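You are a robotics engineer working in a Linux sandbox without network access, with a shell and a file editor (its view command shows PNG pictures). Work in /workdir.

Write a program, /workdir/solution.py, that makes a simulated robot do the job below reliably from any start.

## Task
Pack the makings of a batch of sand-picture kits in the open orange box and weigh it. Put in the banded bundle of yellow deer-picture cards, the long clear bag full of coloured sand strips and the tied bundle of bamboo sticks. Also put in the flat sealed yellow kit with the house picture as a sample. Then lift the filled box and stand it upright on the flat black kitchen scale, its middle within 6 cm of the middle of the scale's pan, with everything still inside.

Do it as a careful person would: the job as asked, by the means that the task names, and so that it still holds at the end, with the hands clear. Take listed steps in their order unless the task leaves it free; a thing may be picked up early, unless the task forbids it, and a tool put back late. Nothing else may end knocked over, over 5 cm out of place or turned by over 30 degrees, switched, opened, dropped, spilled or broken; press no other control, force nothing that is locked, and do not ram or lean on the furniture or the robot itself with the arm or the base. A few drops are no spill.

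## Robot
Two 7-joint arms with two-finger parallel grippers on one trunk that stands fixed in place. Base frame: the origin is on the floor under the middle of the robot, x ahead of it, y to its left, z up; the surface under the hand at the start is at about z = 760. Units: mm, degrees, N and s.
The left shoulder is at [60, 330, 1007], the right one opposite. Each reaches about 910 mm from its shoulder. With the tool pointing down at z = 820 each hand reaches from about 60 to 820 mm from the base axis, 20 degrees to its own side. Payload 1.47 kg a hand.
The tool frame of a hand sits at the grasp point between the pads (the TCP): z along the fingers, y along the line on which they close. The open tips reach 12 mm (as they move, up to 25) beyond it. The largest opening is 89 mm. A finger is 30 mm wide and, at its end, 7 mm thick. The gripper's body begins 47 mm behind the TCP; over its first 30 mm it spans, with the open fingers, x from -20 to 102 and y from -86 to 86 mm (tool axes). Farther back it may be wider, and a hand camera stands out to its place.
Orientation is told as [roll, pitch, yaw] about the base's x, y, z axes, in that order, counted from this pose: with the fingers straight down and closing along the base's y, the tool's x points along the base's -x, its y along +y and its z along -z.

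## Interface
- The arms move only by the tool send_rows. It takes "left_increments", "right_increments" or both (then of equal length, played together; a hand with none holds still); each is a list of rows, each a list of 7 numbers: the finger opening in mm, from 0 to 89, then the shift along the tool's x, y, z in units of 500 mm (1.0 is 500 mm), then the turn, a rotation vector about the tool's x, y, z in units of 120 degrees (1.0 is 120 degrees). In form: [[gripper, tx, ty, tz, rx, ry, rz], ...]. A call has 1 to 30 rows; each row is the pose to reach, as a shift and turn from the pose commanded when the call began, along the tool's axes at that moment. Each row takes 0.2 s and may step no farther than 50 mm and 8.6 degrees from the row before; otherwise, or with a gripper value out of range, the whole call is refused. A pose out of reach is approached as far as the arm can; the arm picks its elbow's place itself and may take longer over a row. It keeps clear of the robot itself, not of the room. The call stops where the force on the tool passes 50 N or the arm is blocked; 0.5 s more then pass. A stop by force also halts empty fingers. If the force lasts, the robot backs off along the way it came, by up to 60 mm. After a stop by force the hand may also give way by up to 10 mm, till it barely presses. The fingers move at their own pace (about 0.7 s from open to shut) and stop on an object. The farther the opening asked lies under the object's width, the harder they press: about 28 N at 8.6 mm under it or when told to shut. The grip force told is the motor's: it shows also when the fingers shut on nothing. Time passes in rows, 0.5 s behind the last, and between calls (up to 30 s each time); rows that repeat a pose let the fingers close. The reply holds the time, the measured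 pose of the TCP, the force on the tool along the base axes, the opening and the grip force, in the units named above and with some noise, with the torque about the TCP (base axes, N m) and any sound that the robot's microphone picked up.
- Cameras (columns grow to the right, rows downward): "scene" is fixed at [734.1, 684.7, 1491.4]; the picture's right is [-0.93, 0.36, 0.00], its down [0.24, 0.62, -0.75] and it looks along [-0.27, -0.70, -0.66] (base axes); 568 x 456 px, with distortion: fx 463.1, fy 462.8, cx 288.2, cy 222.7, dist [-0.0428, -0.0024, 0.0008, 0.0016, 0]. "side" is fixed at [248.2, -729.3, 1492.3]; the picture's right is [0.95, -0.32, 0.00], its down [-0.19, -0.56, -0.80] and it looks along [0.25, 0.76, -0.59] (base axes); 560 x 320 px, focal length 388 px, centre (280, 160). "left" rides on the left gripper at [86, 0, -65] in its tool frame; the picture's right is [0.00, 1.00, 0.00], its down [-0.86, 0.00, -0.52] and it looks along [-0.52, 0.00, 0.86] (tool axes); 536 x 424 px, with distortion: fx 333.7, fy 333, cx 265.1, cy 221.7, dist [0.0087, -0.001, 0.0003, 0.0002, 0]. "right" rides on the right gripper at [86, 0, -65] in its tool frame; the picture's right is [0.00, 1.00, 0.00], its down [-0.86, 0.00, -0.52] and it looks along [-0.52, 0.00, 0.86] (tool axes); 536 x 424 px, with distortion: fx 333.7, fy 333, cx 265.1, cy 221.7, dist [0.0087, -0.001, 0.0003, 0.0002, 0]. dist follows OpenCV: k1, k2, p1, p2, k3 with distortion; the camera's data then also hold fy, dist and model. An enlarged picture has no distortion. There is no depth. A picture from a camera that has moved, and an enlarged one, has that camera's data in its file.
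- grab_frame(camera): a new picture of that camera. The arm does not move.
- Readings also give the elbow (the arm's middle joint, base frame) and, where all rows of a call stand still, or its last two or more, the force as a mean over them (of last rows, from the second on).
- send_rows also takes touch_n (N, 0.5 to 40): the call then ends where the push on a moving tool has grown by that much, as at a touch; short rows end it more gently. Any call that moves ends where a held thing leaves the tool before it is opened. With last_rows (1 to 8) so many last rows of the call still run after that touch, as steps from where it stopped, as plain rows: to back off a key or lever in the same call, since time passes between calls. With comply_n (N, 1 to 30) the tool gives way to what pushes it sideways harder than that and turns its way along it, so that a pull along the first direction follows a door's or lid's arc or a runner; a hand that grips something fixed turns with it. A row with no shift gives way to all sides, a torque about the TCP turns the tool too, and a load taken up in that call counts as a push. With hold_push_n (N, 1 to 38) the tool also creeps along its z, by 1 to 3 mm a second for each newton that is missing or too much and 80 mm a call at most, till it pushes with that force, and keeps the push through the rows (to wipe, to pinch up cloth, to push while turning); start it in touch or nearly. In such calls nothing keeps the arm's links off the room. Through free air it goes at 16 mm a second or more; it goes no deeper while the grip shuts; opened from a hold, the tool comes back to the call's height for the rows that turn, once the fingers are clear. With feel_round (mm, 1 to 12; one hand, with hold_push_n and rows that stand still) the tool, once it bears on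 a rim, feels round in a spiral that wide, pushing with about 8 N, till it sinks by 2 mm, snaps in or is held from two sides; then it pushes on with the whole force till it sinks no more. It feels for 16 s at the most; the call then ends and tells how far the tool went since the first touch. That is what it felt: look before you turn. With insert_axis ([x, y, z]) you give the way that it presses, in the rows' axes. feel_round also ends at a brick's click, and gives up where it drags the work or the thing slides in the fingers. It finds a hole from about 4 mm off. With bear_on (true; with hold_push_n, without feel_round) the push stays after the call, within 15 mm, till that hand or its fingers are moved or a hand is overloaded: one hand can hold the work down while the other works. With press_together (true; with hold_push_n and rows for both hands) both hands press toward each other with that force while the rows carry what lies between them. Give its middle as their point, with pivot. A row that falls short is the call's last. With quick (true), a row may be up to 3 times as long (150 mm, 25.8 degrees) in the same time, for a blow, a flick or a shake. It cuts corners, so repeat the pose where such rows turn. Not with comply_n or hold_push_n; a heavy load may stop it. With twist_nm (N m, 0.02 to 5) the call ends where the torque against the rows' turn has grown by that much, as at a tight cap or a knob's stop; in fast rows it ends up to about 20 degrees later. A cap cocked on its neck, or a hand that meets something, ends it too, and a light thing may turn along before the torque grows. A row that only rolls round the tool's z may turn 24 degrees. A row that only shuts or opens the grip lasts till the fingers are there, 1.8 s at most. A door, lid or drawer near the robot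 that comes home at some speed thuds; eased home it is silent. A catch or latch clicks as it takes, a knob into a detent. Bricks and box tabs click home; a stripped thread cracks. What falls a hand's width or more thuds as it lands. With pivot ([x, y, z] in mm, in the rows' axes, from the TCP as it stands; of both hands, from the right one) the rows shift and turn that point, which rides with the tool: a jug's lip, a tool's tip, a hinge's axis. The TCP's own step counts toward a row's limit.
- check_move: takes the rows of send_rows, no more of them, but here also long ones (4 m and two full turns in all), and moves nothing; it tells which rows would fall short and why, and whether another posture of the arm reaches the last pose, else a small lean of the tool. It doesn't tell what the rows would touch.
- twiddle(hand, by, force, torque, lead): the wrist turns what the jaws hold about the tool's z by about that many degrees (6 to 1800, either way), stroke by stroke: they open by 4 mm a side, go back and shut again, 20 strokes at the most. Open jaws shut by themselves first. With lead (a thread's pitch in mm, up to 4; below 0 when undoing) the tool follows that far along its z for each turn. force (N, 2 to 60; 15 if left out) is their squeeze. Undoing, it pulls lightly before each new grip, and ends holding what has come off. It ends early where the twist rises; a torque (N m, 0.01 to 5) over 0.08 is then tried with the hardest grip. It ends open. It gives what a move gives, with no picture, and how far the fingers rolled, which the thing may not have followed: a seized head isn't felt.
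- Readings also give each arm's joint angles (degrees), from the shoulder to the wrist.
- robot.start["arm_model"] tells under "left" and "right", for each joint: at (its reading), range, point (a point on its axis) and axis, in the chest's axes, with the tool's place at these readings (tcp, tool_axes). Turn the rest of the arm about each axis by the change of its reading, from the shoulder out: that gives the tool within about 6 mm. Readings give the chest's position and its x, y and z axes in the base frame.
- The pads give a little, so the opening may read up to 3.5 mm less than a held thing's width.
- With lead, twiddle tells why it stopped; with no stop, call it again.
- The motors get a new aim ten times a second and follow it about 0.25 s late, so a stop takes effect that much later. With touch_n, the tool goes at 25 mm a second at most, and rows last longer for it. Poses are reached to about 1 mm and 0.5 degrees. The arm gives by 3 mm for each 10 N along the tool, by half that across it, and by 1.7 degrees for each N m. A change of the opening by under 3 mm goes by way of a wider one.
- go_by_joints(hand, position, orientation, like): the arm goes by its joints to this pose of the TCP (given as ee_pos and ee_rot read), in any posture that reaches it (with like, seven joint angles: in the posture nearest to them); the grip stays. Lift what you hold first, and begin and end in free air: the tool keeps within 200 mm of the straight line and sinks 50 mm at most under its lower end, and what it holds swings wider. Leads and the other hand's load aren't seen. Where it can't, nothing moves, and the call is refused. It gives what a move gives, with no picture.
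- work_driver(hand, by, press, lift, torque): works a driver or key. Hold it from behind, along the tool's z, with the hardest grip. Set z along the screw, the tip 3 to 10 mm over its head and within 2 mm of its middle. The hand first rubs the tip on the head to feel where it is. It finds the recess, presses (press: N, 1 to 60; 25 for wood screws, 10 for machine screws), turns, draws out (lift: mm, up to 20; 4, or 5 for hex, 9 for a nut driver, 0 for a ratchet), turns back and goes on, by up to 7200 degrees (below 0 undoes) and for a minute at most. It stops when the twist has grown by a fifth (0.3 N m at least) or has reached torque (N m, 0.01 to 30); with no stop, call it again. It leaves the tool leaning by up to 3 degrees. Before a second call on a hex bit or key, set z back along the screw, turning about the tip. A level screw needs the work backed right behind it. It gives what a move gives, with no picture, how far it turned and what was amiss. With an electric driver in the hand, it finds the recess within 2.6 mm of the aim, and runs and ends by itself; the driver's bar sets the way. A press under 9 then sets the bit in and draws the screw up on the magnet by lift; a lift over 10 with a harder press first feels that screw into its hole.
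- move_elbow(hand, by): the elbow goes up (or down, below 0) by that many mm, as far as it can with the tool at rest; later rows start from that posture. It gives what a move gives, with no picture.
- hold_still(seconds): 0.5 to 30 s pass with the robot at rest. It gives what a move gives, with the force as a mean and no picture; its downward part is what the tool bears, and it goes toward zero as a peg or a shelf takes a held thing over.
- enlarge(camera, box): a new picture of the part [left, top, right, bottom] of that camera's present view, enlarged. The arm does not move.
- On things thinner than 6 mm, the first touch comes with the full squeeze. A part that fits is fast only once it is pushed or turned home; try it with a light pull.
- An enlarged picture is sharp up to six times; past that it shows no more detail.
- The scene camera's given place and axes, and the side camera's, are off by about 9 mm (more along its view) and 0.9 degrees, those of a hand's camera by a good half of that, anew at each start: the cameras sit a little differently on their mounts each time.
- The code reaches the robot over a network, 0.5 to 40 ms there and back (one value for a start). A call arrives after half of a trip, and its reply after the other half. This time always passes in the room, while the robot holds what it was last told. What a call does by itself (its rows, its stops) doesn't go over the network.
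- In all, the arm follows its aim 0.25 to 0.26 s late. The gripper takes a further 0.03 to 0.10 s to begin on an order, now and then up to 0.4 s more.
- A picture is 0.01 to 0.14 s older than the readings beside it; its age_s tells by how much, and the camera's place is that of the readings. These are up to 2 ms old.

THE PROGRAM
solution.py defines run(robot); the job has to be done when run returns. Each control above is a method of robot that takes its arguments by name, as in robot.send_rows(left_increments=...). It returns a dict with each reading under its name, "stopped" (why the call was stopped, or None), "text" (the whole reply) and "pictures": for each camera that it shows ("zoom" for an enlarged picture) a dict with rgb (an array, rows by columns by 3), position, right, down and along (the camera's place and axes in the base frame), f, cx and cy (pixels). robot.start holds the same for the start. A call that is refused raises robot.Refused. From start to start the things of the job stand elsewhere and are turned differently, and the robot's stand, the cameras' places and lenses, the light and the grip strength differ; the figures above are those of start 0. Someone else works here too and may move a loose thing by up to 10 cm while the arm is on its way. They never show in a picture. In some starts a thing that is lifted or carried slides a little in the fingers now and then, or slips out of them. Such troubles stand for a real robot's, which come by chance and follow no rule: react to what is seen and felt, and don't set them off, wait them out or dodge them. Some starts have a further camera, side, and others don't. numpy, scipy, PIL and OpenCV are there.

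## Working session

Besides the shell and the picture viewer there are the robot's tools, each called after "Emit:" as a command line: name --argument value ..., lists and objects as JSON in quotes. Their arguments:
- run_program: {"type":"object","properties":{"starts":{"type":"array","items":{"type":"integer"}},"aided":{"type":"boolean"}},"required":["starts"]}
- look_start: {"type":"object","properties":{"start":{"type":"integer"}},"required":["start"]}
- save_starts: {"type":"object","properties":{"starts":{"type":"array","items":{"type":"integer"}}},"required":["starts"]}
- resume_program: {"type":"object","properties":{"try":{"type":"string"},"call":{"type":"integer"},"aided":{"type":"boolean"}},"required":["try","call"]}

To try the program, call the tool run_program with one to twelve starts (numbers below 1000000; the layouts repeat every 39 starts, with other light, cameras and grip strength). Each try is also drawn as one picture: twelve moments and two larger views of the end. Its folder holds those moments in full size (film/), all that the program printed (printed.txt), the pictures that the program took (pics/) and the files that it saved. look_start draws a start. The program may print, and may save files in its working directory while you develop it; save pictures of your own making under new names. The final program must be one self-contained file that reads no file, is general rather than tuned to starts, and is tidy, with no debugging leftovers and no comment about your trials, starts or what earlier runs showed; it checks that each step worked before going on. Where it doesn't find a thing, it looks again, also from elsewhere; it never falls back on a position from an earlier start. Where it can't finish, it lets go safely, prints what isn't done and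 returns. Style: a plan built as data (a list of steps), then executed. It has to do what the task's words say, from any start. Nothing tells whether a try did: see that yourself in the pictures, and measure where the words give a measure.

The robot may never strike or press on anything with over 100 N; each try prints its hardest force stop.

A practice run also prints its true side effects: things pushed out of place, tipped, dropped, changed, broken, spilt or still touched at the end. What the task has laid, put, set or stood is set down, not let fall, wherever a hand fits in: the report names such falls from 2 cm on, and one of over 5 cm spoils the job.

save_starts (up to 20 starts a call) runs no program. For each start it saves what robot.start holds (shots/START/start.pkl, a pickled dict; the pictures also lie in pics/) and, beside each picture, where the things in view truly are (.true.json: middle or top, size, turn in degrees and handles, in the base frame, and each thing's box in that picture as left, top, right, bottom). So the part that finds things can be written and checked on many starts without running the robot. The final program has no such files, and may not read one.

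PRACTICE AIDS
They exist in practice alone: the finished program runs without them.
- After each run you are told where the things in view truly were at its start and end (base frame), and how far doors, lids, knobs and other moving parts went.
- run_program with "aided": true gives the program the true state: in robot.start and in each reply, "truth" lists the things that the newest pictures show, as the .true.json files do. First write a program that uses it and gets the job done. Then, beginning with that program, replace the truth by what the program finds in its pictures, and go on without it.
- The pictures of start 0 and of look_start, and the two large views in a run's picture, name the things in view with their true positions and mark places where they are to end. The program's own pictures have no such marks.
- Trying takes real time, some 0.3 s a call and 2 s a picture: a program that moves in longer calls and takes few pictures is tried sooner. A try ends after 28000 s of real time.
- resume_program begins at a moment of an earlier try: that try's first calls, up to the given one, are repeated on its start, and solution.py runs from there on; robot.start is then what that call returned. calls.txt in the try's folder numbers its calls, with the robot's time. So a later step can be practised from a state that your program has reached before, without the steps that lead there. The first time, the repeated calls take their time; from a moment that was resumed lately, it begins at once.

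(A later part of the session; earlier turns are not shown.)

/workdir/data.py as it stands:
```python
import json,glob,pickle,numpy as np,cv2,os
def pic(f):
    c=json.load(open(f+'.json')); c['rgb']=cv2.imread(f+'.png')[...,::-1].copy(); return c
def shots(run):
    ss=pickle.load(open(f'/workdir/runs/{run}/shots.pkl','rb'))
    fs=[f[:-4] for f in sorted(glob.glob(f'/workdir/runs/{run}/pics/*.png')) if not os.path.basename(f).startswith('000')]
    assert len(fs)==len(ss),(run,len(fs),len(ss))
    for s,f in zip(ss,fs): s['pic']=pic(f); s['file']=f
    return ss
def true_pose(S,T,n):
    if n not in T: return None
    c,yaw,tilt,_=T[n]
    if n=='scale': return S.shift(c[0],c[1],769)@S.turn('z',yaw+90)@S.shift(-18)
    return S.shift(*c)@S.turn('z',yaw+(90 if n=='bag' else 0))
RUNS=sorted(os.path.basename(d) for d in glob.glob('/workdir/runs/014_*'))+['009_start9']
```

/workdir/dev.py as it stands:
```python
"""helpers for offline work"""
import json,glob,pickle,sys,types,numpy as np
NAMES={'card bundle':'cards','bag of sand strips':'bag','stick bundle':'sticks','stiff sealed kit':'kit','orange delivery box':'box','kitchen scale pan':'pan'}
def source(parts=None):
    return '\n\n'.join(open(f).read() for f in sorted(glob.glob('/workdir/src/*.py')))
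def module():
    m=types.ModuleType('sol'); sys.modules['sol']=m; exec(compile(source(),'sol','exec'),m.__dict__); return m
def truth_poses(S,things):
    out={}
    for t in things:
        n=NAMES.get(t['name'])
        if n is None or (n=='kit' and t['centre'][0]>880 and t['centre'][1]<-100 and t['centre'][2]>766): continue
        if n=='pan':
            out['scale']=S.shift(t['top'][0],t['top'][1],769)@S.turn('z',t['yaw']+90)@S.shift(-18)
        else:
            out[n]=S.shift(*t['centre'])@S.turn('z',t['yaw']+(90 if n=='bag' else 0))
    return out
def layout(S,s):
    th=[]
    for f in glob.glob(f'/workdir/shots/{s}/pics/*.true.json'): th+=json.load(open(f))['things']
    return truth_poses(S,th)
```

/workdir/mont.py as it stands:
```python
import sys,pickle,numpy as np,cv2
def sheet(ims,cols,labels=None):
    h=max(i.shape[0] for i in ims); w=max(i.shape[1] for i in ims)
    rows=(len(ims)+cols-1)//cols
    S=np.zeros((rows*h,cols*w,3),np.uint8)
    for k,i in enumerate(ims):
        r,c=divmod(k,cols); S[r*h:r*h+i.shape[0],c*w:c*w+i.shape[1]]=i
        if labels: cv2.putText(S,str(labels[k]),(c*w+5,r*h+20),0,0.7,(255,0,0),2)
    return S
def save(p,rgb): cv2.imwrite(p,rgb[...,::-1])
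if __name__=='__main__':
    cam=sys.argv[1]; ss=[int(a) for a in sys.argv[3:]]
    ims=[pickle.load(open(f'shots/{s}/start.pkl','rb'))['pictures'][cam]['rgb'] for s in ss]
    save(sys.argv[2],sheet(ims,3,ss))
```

```bash
cd /workdir && export OMP_NUM_THREADS=1; grep -n "bag\[.*y" runs/031_start18/log.txt | sed 's/ t[0-9.]* [lr] n.*>>/ >>/' | cut -c1-120 | head -4; n=$(sed -n 96,101p runs/031_start18/log.txt | grep grab | cut -d' ' -f1); python3 tv.py bag+ 031_start18:$n,$(sed -n 153,164p runs/031_start18/log.txt | grep grab | cut -d' ' -f1 | tail -2 | paste -sd,) | cut -c1-120; cp v/a.png v/b.png; python3 tv.py cards 031_start21:$(sed -n 65,89p runs/031_start21/log.txt | grep grab | cut -d' ' -f1 | sed -n '3,4p;$p' | paste -sd,) | cut -c1-120; python3 -c "
import cv2,numpy as np
cv2.imwrite('v/a.png',np.vstack([cv2.imread('v/b.png'),cv2.imread('v/a.png')]))"
```

```text
91:58 send_ >> bag[466,53,772]y-46t0
93:59 send_ >> bag[684,106,909]y9t2
94:60 send_ >> bag[674,143,816]y-49t80
301:188 send_ >> bag[673,144,816]y-47t80 kit[730,105,870]y-15t0
031_start18 62 None [0. 0.] ([674.0, 143.0, 816.0], -49.0, 80, [764.0, 868.0])
031_start18 107 None [0. 0.] ([674.0, 143.0, 816.0], -50.0, 80, [764.0, 868.0])
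031_start18 109 None [0. 0.] ([674.0, 143.0, 816.0], -50.0, 80, [764.0, 868.0])
031_start21 49 None [0. 0.] ([578.0, -2.0, 798.0], 76.0, 90, [760.0, 837.0])
031_start21 51 None [0. 0.] ([578.0, -2.0, 798.0], 76.0, 90, [760.0, 837.0])
031_start21 60 [577.2  -2.9 798.5] [0.63 0.6 ] ([578.0, -2.0, 798.0], 76.0, 90, [760.0, 837.0])
```

View /workdir/v/a.png

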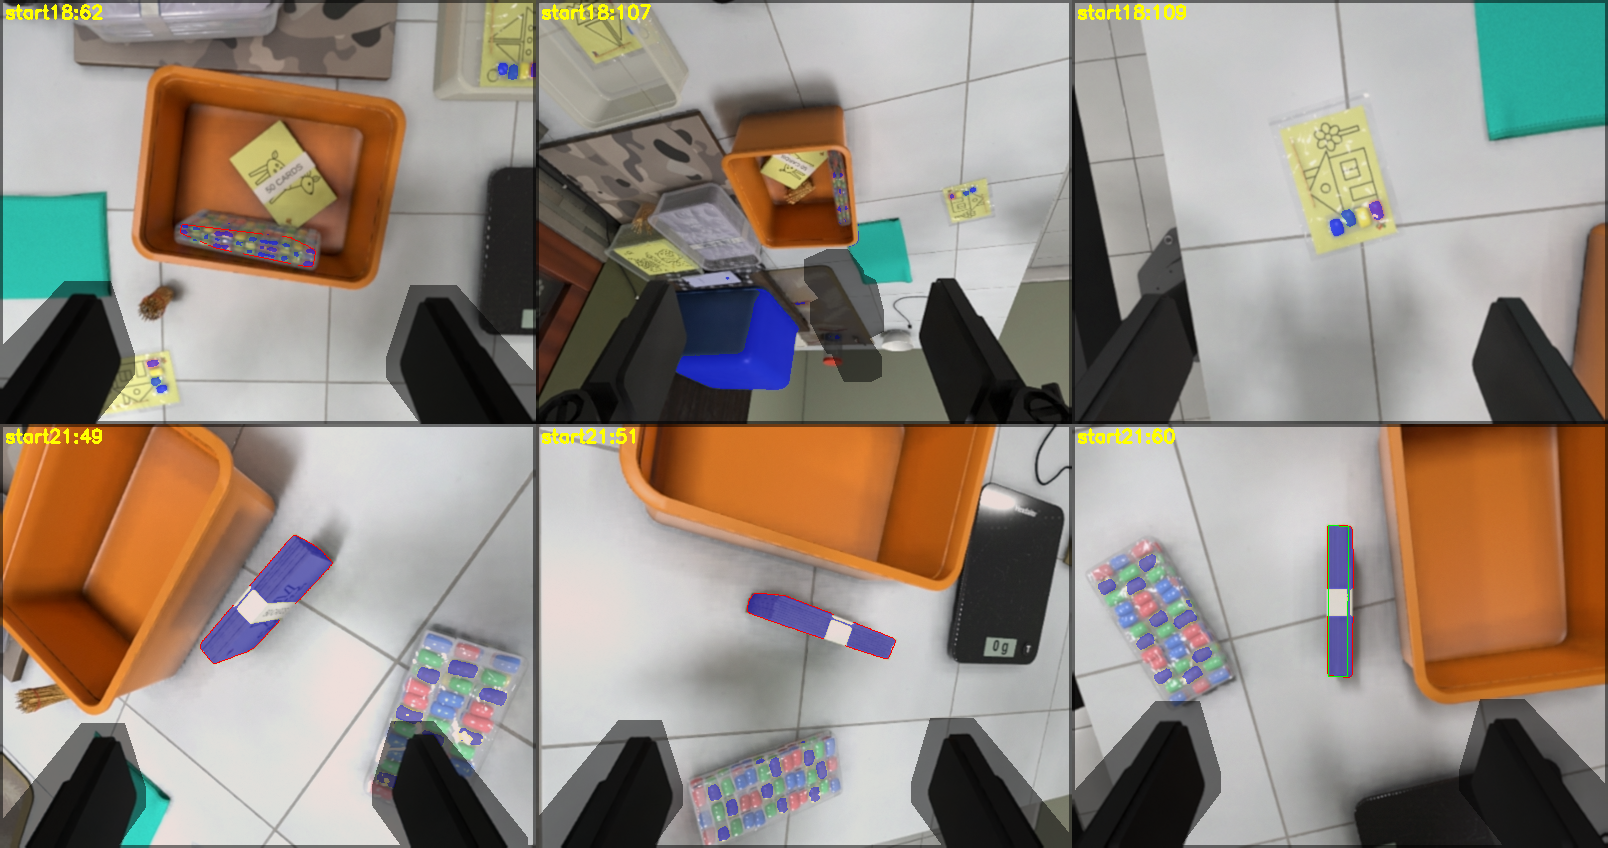

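```bash
cd /workdir && wc -l src/*.py && cat src/f_scout.py
```

```text
  237 src/a_geometry.py
  312 src/b_planning.py
  185 src/c_motion.py
  193 src/d_camera.py
  319 src/e_finding.py
  204 src/f_scout.py
  343 src/g_job.py
 1793 total
# ---------------------------------------------------------------- keeping track of the things

ITEMS = tuple(step.thing for step in PACKING)
SURVEY_VIEWS = [                         # for the left hand: x, y, reach, twist, lean, towards
    (720, 280, 520, 40, 15, 0), (640, 40, 560, 85, 10, 0), (430, 90, 420, 150, 0, 0),
    (470, 330, 450, 220, 22, 90), (560, 150, 480, 290, 18, -60),
]
SEARCH_SPOTS = [                         # a grid of places from which the whole workspace is seen
    (430, 440), (430, 200), (430, 0), (430, -200), (430, -440), (680, 320), (680, -350), (860, 150), (860, -150),
]


def other_hand(hand):
    return HANDS[1 - HANDS.index(hand)]


def nearer_hand(point):
    return "left" if point[1] > 0 else "right"


class Scout:
    """Looks with the hands' cameras and remembers where the things are."""

    def __init__(self, robot, arms):
        self.robot, self.arms = robot, arms
        self.mounts = {hand: np.eye(4) for hand in HANDS}
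        self.things = {}                             # the things on the table whose place is known
        self.packed = {}                             # the frames of those in the box, in the box's frame
        self.last = {}                               # the frame at which each was last, as near as known
        self.shown = dict.fromkeys(ITEMS, 0.0)       # the area of each colour in the box before the next goes in

    def contents(self):
        return [Thing(name, self.last["box"] @ frame) for name, frame in self.packed.items()]

    def others(self, name):
        """What lies on the table besides the box and the named thing."""
        return [thing for thing in self.things.values() if thing.name not in (name, "box")]

    def record(self, thing):
        """Remember where a thing was seen. The box looks alike from both ends, so it counts as turned least."""
        before = self.last.get(thing.name, thing.frame)
        if thing.name == "box" and abs(wrap(heading(thing.frame) - heading(before))) > 90:
            thing = Thing("box", thing.frame @ turn("z", 180))
        self.put(thing)

    def put(self, thing):
        self.things[thing.name], self.last[thing.name] = thing, thing.frame
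        self.packed.pop(thing.name, None)

    def put_in_box(self, thing):
        self.forget(thing.name, thing.frame)
        self.packed[thing.name] = inv(self.last["box"]) @ thing.frame

    def forget(self, name, last=None):
        self.things.pop(name, None)
        if last is not None:
            self.last[name] = last

    def picture(self, hand):
        view = View(self.robot.grab_frame(camera=hand)["pictures"][hand])
        view.pose = view.told @ self.mounts[hand]
        view.hide(self.arms.parts(hand)[:4] + self.arms.parts(other_hand(hand)))
        if "box" in self.things:
            view.mark_box(self.things["box"])
        return view

    def look_at(self, hand, point, reach, twist=None, lean=0.0, towards=0.0):
        pose = view_pose(hand, point, reach, twist, lean, towards, self.things.get("box"))
        if distance(pose, self.arms.pose(other_hand(hand))) < 330:
            self.arms.park(other_hand(hand))
        self.arms.go(hand, pose)
        return self.picture(hand)

    def sight(self, view, name, least=0.6):
        """A thing as this view shows it, if it shows enough of it."""
        known = self.things.get(name)
        pose, whole, visible = spot(view, name, known and known.frame)
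        return Thing(name, pose) if visible > least and whole > least - 0.2 else None

    def survey(self):
        """Look the table over with both hands, which also shows how their cameras sit."""
        views = []
        for hand in HANDS:
            side = SIDE[hand]
            self.arms.park(other_hand(hand))
            self.arms.park(hand)
            taken = [self.look_at(hand, (x, side * y, TABLE), reach, side * twist, lean, side * towards)
                     for x, y, reach, twist, lean, towards in SURVEY_VIEWS]
            mount = calibrate(taken)
            if mount is None:
                raise Trouble(f"the {hand} camera's pictures do not match each other")
            self.mounts[hand] = mount
            for view in taken:
                view.pose = view.told @ mount
            views += taken
        for name in ("box", "scale") + ITEMS:
            pose, whole, _ = max((spot(view, name) for view in views), key=lambda found: found[1])
            if whole > (0.55 if name == "scale" else 0.7):
                self.record(Thing(name, pose))
            elif name not in ITEMS:
                self.find(name)
            for view in views if name == "box" else []:
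                view.mark_box(self.things["box"])

    def inspect(self, hand, name, reach, twist=None):
        """Look at a thing from close by, until it is in the middle of the view and stays there."""
        for _ in range(4):
            known = self.things[name]
            view = self.look_at(hand, known.middle, reach, twist)
            seen = self.sight(view, name)
            if seen is None:
                self.forget(name)
                raise Trouble(f"did not see the {name} at the expected place")
            self.record(seen)
            if distance(seen.pose, known.pose) < 12:
                return view
        raise Trouble(f"the {name} did not come to rest")

    def notice(self, view, names):
        """Bring up to date those of the named things that a view shows well."""
        for name in names:
            seen = self.sight(view, name, 0.85)
            if seen:
                self.record(seen)

    def look_into_box(self, hand):
        if "box" not in self.things:
            self.find("box")
        view = self.inspect(hand, "box", 390)
        view.mark_box(self.things["box"])
        return view

    def examine(self, name, near, zone="outside"):
        """Look at what may be a thing from three sides."""
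        hand, lean = nearer_hand(near), 14 if zone == "inside" else 24
        reach = 440 if name in ("box", "scale") else 330
        out = bearing(hand, shift(*near))
        sides = (0, 0), (lean, out + 60), (lean, out - 60)
        views = [self.look_at(hand, near, reach, out + 180, *side) for side in sides]
        found = resolve(views, name, near, zone)
        if found[0] is not None and Thing(name, found[0]).perched:
            return max(found, resolve(views, name, near, "anywhere"), key=lambda option: option[1])
        return found

    def find_in_box(self, name):
        """The thing, if more of its colour shows in the box than before."""
        view = self.look_into_box(nearer_hand(self.last["box"][:3, 3]))
        if area_in_box(view, name) < self.shown[name] + 0.15 * np.prod(SIZE[name][:2]):
            return None
        found = blobs(view, name, "inside")
        if not found:
            return None
        blob = max(found, key=lambda blob: cv2.contourArea(blob.hull.astype(np.float32)))
        rough = guesses(blob, name, self.things["box"].bottom + 30)[0]
        pose, borne_out, _ = self.examine(name, rough[:3, 3], "inside")
        return Thing(name, pose if borne_out > 0.25 else rough)

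    def find_outside(self, name):
        """The thing, searched for where it was last and then all over the table."""
        start, tried = self.last[name][:2, 3] if name in self.last else HANDY, []
        for x, y in [start] + sorted(SEARCH_SPOTS, key=lambda place: np.linalg.norm(place - start)):
            view = self.look_at(nearer_hand((x, y)), (x, y, TABLE), 520 if name in ("box", "scale") else 450)
            places = [view.at_height(blob.hull, TABLE + SIZE[name][2] / 2).mean(0) for blob in blobs(view, name)]
            for place in sorted(places, key=lambda place: np.linalg.norm(place[:2] - start)):
                if all(np.linalg.norm(place[:2] - old[:2]) > 25 for old in tried):
                    tried.append(place)
                    pose, borne_out, marked = self.examine(name, place)
                    if marked and borne_out > 0.45:
                        return Thing(name, pose)
        return None

    def find(self, name):
        """Search for a thing whose place is not known."""
        thing = (self.find_in_box(name) if name in ITEMS else None) or self.find_outside(name)
        if thing is None:
            raise Impasse(f"could not find the {name} anywhere")
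        if name in ITEMS and thing.lies_in(self.things["box"]):
            self.put_in_box(thing)
        else:
            self.record(thing)

    def post(self, hand):
        """Station a hand aside to watch the box; gives its view."""
        return self.look_at(hand, self.things["box"].middle, 580, None, 48, -SIDE[hand] * 62)

    def box_has_moved(self, before, now):
        """Compare two views of the watching hand, where both are clear, and follow the box if it has moved."""
        box, views = self.things["box"], [copy(before), copy(now)]
        for view in views:
            view.clear = before.clear & now.clear
        old, new = (self.sight(view, "box", 0.4) for view in views)
        if new is None:
            return False
        old, slack = (old, 5) if old and distance(old.pose, box.pose) < 15 else (box, 12)
        twist = wrap(heading(new.pose) - heading(old.pose), 180)
        if distance(new.pose, old.pose) < slack and abs(twist) < slack * 0.6:
            return False
        self.record(Thing("box", shift(*(new.middle - old.middle)) @ box.pose @ turn("z", twist)))
        return True

    def stays_put(self, hand, thing):
        """Whether a hand that hovers over a thing sees it where it was."""
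        pose = spot(self.picture(hand), thing.name, thing.frame)[0]
        return pose is not None and Thing(thing.name, pose).lies_as(thing, 6, 4)
```

```bash
cd /workdir && cat src/g_job.py
```

```text
# ---------------------------------------------------------------- the job

TOUCH, BOX_TOUCH = 2.5, 7.0              # N at which a held thing has met something, and at which the box stands
BOX_MOMENT = 0.3                         # N m that the filled box bears on the hand, at least, while it hangs free


@dataclass
class Load:
    name: str
    hand: str
    home: np.ndarray     # the tool's pose where it took the thing


class Job:
    """The actions of the plan. Each one checks its work, and raises Trouble where that did not come off."""

    def __init__(self, robot):
        self.robot = robot
        self.arms = Arms(robot)
        self.scout = Scout(robot, self.arms)
        self.finished = set()
        self.drawn_from = {}
        self.load = None

    def is_done(self, step):
        return step.thing in self.scout.packed if step.action == "pack" else step in self.finished

    def attempt(self, step):
        for _ in range(ATTEMPTS):
            try:
                getattr(self, step.action)(step.thing)
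                self.finished.add(step)
                print("Done:", step.words)
                return
            except (Trouble, self.robot.Refused, ValueError, cv2.error) as trouble:
                print(f"Trying to {step.words}: {trouble}")
                self.let_go()
                if isinstance(trouble, Impasse) or not all(map(self.is_done, step.needs)):
                    return

    def let_go(self):
        """Set down whatever is held, the box on the spot and a thing where it was taken, and draw the hands up."""
        arms, load = self.arms, self.load
        if load:
            hand, here = load.hand, arms.pose(load.hand)
            if arms.squeezes(hand):
                if load.name == "box":
                    arms.lower(hand, shift(z=load.home[2, 3] - here[2, 3]) @ here, 6, BOX_TOUCH)
                elif distance(here, load.home) > 5:
                    above = raised(load.home, TABLE)
                    arms.follow(hand, arms.way(hand, above, above[2, 3], step=24, swing=5))
                    arms.lower(hand, load.home, 6, TOUCH)
                arms.grip(hand, arms.width(hand) + 12)
            self.scout.forget(load.name, arms.pose(hand) @ inv(load.home) @ self.scout.last[load.name])
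            self.load = None
        for hand in HANDS:
            arms.rise(hand)

    def survey(self, _):
        self.scout.survey()

    # ---- packing

    def pack(self, name):
        scout = self.scout
        if name not in scout.things:
            scout.find(name)
            if name in scout.packed:
                return
        thing = scout.things[name]
        grasps = self.grasps(HANDS, thing)
        hand = grasps[0].hand if grasps else nearer_hand(thing.middle)
        view = scout.look_into_box(hand)
        if not any(other.perched for other in scout.things.values()):
            scout.shown = {item: area_in_box(view, item) for item in ITEMS}
        watched = scout.post(other_hand(hand))
        twist = split(thing.pose @ grasps[0].tool)[0] if grasps else None
        view = scout.inspect(hand, name, 310, twist)
        scout.notice(view, [item for item in ITEMS if item != name and item not in scout.packed])
        thing = scout.things[name]
        grasp, place = self.choose_grasp(hand, thing)
        self.take(thing, grasp)
        scout.put_in_box(self.lay_in(thing, grasp, place, watched))
        self.check_inside(hand, name)

    def grasps(self, hands, thing):
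        scout = self.scout
        if "box" not in scout.things:
            scout.find("box")
        return plan_grasps(hands, thing, scout.things["box"], scout.contents(), scout.others(thing.name))

    def over(self, thing, grasp, place):
        """The tool pose that holds the thing above its place, clear of the rim."""
        return raised(place @ grasp.tool, thing.laid(place).bottom)

    def choose_grasp(self, hand, thing):
        """A grasp and a place in the box between which the arm can go."""
        arms, scout = self.arms, self.scout
        for grasp in self.grasps([hand], thing):
            place = plan_place(thing, grasp, scout.things["box"], scout.contents())
            if place is not None:
                tool = thing.pose @ grasp.tool
                top = raised(tool, thing.bottom)
                tools = [top, tool, top, self.over(thing, grasp, place), place @ grasp.tool]
                if arms.can_follow(hand, arms.way(hand, top) + chain(hand, tools)):
                    return grasp, place
        if not self.grasps([other_hand(hand)], thing):
            self.make_room(thing)
        raise Trouble(f"the {hand} hand had no way with the {thing.name}")

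    def take(self, thing, grasp):
        """Close the hand on a thing, after a last look from just above it."""
        arms, hand = self.arms, grasp.hand
        tool = thing.pose @ grasp.tool
        top = raised(tool, thing.bottom)
        hover = thing.pose @ shift(z=min(thing.size[2], 38) + 20) @ grasp.tool

        def approach():
            arms.jaws[hand] = grasp.opening
            above = shift(z=max(top[2, 3] - hover[2, 3], 10)) @ hover
            arms.run(hand, arms.way(hand, above) + straight(above, hover, 22))

        approach()
        if not self.scout.stays_put(hand, thing):
            arms.rise(hand)
            self.scout.inspect(hand, thing.name, 310, split(tool)[0])
            if not self.scout.things[thing.name].lies_as(thing, 3, 2.5):
                raise Trouble(f"the {thing.name} moved")
            approach()
        self.load = Load(thing.name, hand, tool)
        if thing.too_wide:
            self.land_on_slab(thing, grasp)
        elif arms.feel(hand, tool, 3.0) and distance(arms.pose(hand), tool) > 5:
            raise Trouble(f"the fingers met something beside the {thing.name}")
        arms.grip(hand, grasp.width - 16)
        if not arms.squeezes(hand) or abs(arms.width(hand) - grasp.width + 2) > 5:
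            raise Trouble(f"the fingers did not close on the {thing.name} as they should")

    def land_on_slab(self, thing, grasp):
        """Feel for the kit's face with the open fingertips, and rise so that they bear on it lightly when shut."""
        arms, hand = self.arms, grasp.hand
        growth = tip_reach(grasp.width) - tip_reach(grasp.opening)
        tool = thing.pose @ grasp.tool
        arms.feel(hand, tool @ shift(z=-4), 3.0)
        if not arms.feel(hand, tool @ shift(z=growth + 8), 2.5, 1.0):
            raise Trouble("the fingertips did not come down on the kit")
        deeper = (inv(tool) @ arms.pose(hand))[2, 3] - growth + 1
        arms.run(hand, [tool @ shift(z=deeper)] * 2)

    def carry(self, poses, **options):
        """Move with the load, and make sure that it is still there."""
        hand = self.load.hand
        stopped = self.arms.follow(hand, poses, **options)
        self.check_load()
        if stopped or distance(self.arms.pose(hand), poses[-1]) > 8:
            raise Trouble(f"the {hand} arm {stopped or 'fell short'}")

    def check_load(self):
        if not self.arms.squeezes(self.load.hand):
            raise Trouble(f"the {self.load.name} slipped out of the fingers")

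    def lay_in(self, thing, grasp, place, watched):
        """Carry the held thing over the rim, let it down until it rests, and leave it there; gives it as it lies."""
        arms, scout, hand = self.arms, self.scout, grasp.hand
        top = raised(self.load.home, thing.bottom)
        lift = straight(arms.pose(hand), top, 20)
        self.carry(lift + sweep(hand, top, self.over(thing, grasp, place), 30, 6))
        for _ in range(5):
            before, watched = watched, scout.picture(other_hand(hand))
            if not scout.box_has_moved(before, watched):
                level = thing.laid(place).bottom
                high = arms.lower(hand, place @ grasp.tool, level - scout.things["box"].bottom + 12, TOUCH)
                self.check_load()
                if high < 25:
                    break
            place = plan_place(thing, grasp, scout.things["box"], scout.contents())
            if place is None:
                raise Trouble(f"there is no way in for the {thing.name}")
            self.carry(arms.way(hand, self.over(thing, grasp, place), top[2, 3], step=28, swing=5.5))
        else:
            raise Trouble(f"the {thing.name} found no rest in the box")
        arms.grip(hand, grasp.release)
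        self.load = None
        arms.rise(hand)
        return thing.laid(shift(*place[:2, 3], level + high + thing.size[2] / 2) @ turn("z", heading(place)))

    def check_inside(self, hand, name):
        scout = self.scout
        frame = scout.packed.pop(name)
        view = scout.look_into_box(hand)
        thing = Thing(name, scout.last["box"] @ frame)
        share = patch(view, colour_mask(view, name), thing.pose @ shift(z=thing.size[2] / 2), thing.size[:2] * 0.35)
        if share is not None and share > 0.25:
            scout.put_in_box(thing)
        else:
            scout.find(name)
        if name not in scout.packed:
            raise Trouble(f"the {name} did not stay in the box")

    def make_room(self, thing):
        """Draw a thing that no hand can take into the open; if it can be taken or does not budge, draw the box."""
        scout = self.scout
        box, others = scout.things["box"], scout.others(thing.name)
        stuck = np.linalg.norm(thing.middle - self.drawn_from.pop(thing.name, np.inf)) < 8
        if not (stuck or any(can_pick(hand, thing, side, box, others) for hand, side in product(HANDS, thing.sides))):
            self.drawn_from[thing.name] = thing.middle
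            slide = plan_slide(thing, others + [box], 60, 0.15)
            hand, tool = plan_fingertip(thing, slide, box, others)
            if hand and np.linalg.norm(slide) > 8:
                return self.draw_along(hand, tool, thing, slide)
        self.draw_box()

    def draw_along(self, hand, tool, thing, slide):
        """Press a fingertip on a thing and slide it over the table; it lags behind the finger."""
        arms = self.arms
        self.scout.post(other_hand(hand))
        top = raised(tool, thing.bottom)
        arms.jaws[hand] = 0.0
        arms.run(hand, arms.way(hand, top) + straight(top, shift(z=25) @ tool, 22))
        if abs(arms.lower(hand, tool, 8, 3.0)) < 7:
            arms.follow(hand, straight(arms.pose(hand), shift(*1.3 * slide) @ arms.pose(hand), 5), hold_push_n=5)
        arms.rise(hand)

    # ---- moving the box

    def draw_box(self):
        """Slide the box over the table to where it is handier."""
        scout = self.scout
        box = scout.things["box"]
        slide = plan_slide(box, scout.others("box"), 110, 0.5)
        if np.linalg.norm(slide) < 12 or not self.move_box([[shift(*slide) @ box.pose]]):
            raise Impasse("there is no room to work in")

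    def move_box(self, ways):
        """Take the box by a wall along one of the ways and leave it at the end; tells whether any was open."""
        arms, scout = self.arms, self.scout
        box = scout.things["box"]
        watchers = {}
        for grasp, way in plan_box_grasps(box, ways, scout.contents())[:6]:
            hand, tool = grasp.hand, box.pose @ grasp.tool
            if hand not in watchers:
                watchers = {hand: scout.post(other_hand(hand))}
            hover = shift(z=70) @ tool
            held = propped(grasp.tool) if len(way) > 1 else grasp.tool
            tools = [pose @ held for pose in through([box.pose] + way, 40)]
            if arms.can_follow(hand, arms.way(hand, hover) + straight(hover, tool, 40) + tools):
                break
        else:
            return False
        arms.jaws[hand] = BOX_OPENING
        arms.run(hand, arms.way(hand, hover))
        if scout.box_has_moved(watchers[hand], scout.picture(other_hand(hand))):
            raise Trouble("the box moved")
        self.load = Load("box", hand, tool)
        if arms.feel(hand, tool, 3.0) and distance(arms.pose(hand), tool) > 5:
            raise Trouble("the fingers met something at the box's wall")
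        arms.grip(hand, 0)
        if not arms.squeezes(hand) or arms.width(hand) > BOX_LIP + 6:
            raise Trouble("the fingers did not close on the box's wall")
        self.carry(straight(arms.pose(hand), way[0] @ held, 9))
        if len(way) > 1:
            self.carry_box([pose @ held for pose in through(way[:-1], 10)], way[-1] @ held)
        arms.grip(hand, BOX_OPENING)
        self.load = None
        scout.put(Thing("box", way[-1]))
        arms.follow(hand, straight(arms.pose(hand), shift(z=75) @ arms.pose(hand), 14))
        arms.rise(hand)
        return True

    def carry_box(self, poses, end):
        """Take the lifted box along by short legs, as long as it hangs free, and let it down at the end."""
        arms, hand = self.arms, self.load.hand
        for first in range(0, len(poses), 8):
            if np.linalg.norm(arms.readings[hand + "_ft_torque"][:2]) < BOX_MOMENT:
                raise Trouble("the box sagged in the fingers")
            self.carry(poses[first:first + 8], touch_n=TOUCH)
        high = arms.lower(hand, end, 6, BOX_TOUCH)
        self.check_load()
        if high > 12:
            raise Trouble("the box came to rest higher than the pan")

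    # ---- weighing

    def stands_on_pan(self):
        box, scale = self.scout.things["box"], self.scout.things["scale"]
        off_middle = np.linalg.norm(box.middle[:2] - (scale.pose @ shift(PAN_OFFSET))[:2, 3])
        return slant(box.frame) < 3 and abs(box.bottom - scale.top) < 8 and off_middle < 35

    def look_at_scale(self):
        """Look at the scale from the side of its display, which the box leaves free."""
        scout = self.scout
        scale = scout.things["scale"]
        covered = scale.gap_to(scout.things["box"], scale.pose) < -5
        for side in (0,) if covered else (0, 70, -70):
            view = scout.look_at(nearer_hand(scale.middle), scale.middle, 440, None, 18, heading(scale.pose) + side)
            seen = scout.sight(view, "scale", 0.55)
            if seen:
                return scout.record(seen)
        if not covered:
            scout.forget("scale")
            scout.find("scale")

    def weigh(self, _):
        scout = self.scout
        if "scale" not in scout.things:
            scout.find("scale")
        hand = nearer_hand(scout.things["scale"].middle)
        scout.look_into_box(hand)
        self.look_at_scale()
        if not self.stands_on_pan():
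            box, scale = scout.things["box"], scout.things["scale"]
            if slant(box.frame) > 25:
                raise Impasse("the box has fallen over")
            if not self.move_box([way_to_scale(box, scale, way_round) for way_round in (0, 180)]):
                self.draw_box()
                raise Trouble("no hand could take the box to the scale from where it stood")
            scout.look_into_box(hand)
            self.look_at_scale()
            if not self.stands_on_pan():
                raise Trouble("the box does not stand on the middle of the pan")
        self.check_nothing_left_out(hand)

    def check_nothing_left_out(self, hand):
        scout = self.scout
        view = scout.look_at(hand, (*(scout.things["box"].middle[:2] + HANDY) / 2, TABLE), 560)
        for name in ITEMS:
            pose, whole, _ = spot(view, name)
            if whole > 0.8:
                scout.record(Thing(name, pose))
                raise Trouble(f"found the {name} outside the box")


def run(robot):
    job = Job(robot)
    for _ in range(ROUNDS):
        for step in PLAN:
            if not job.is_done(step) and all(map(job.is_done, step.needs)):
                job.attempt(step)
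    for hand in HANDS:
        job.arms.park(hand)
    for step in PLAN:
        if not job.is_done(step):
            print("Not done:", step.words)
```

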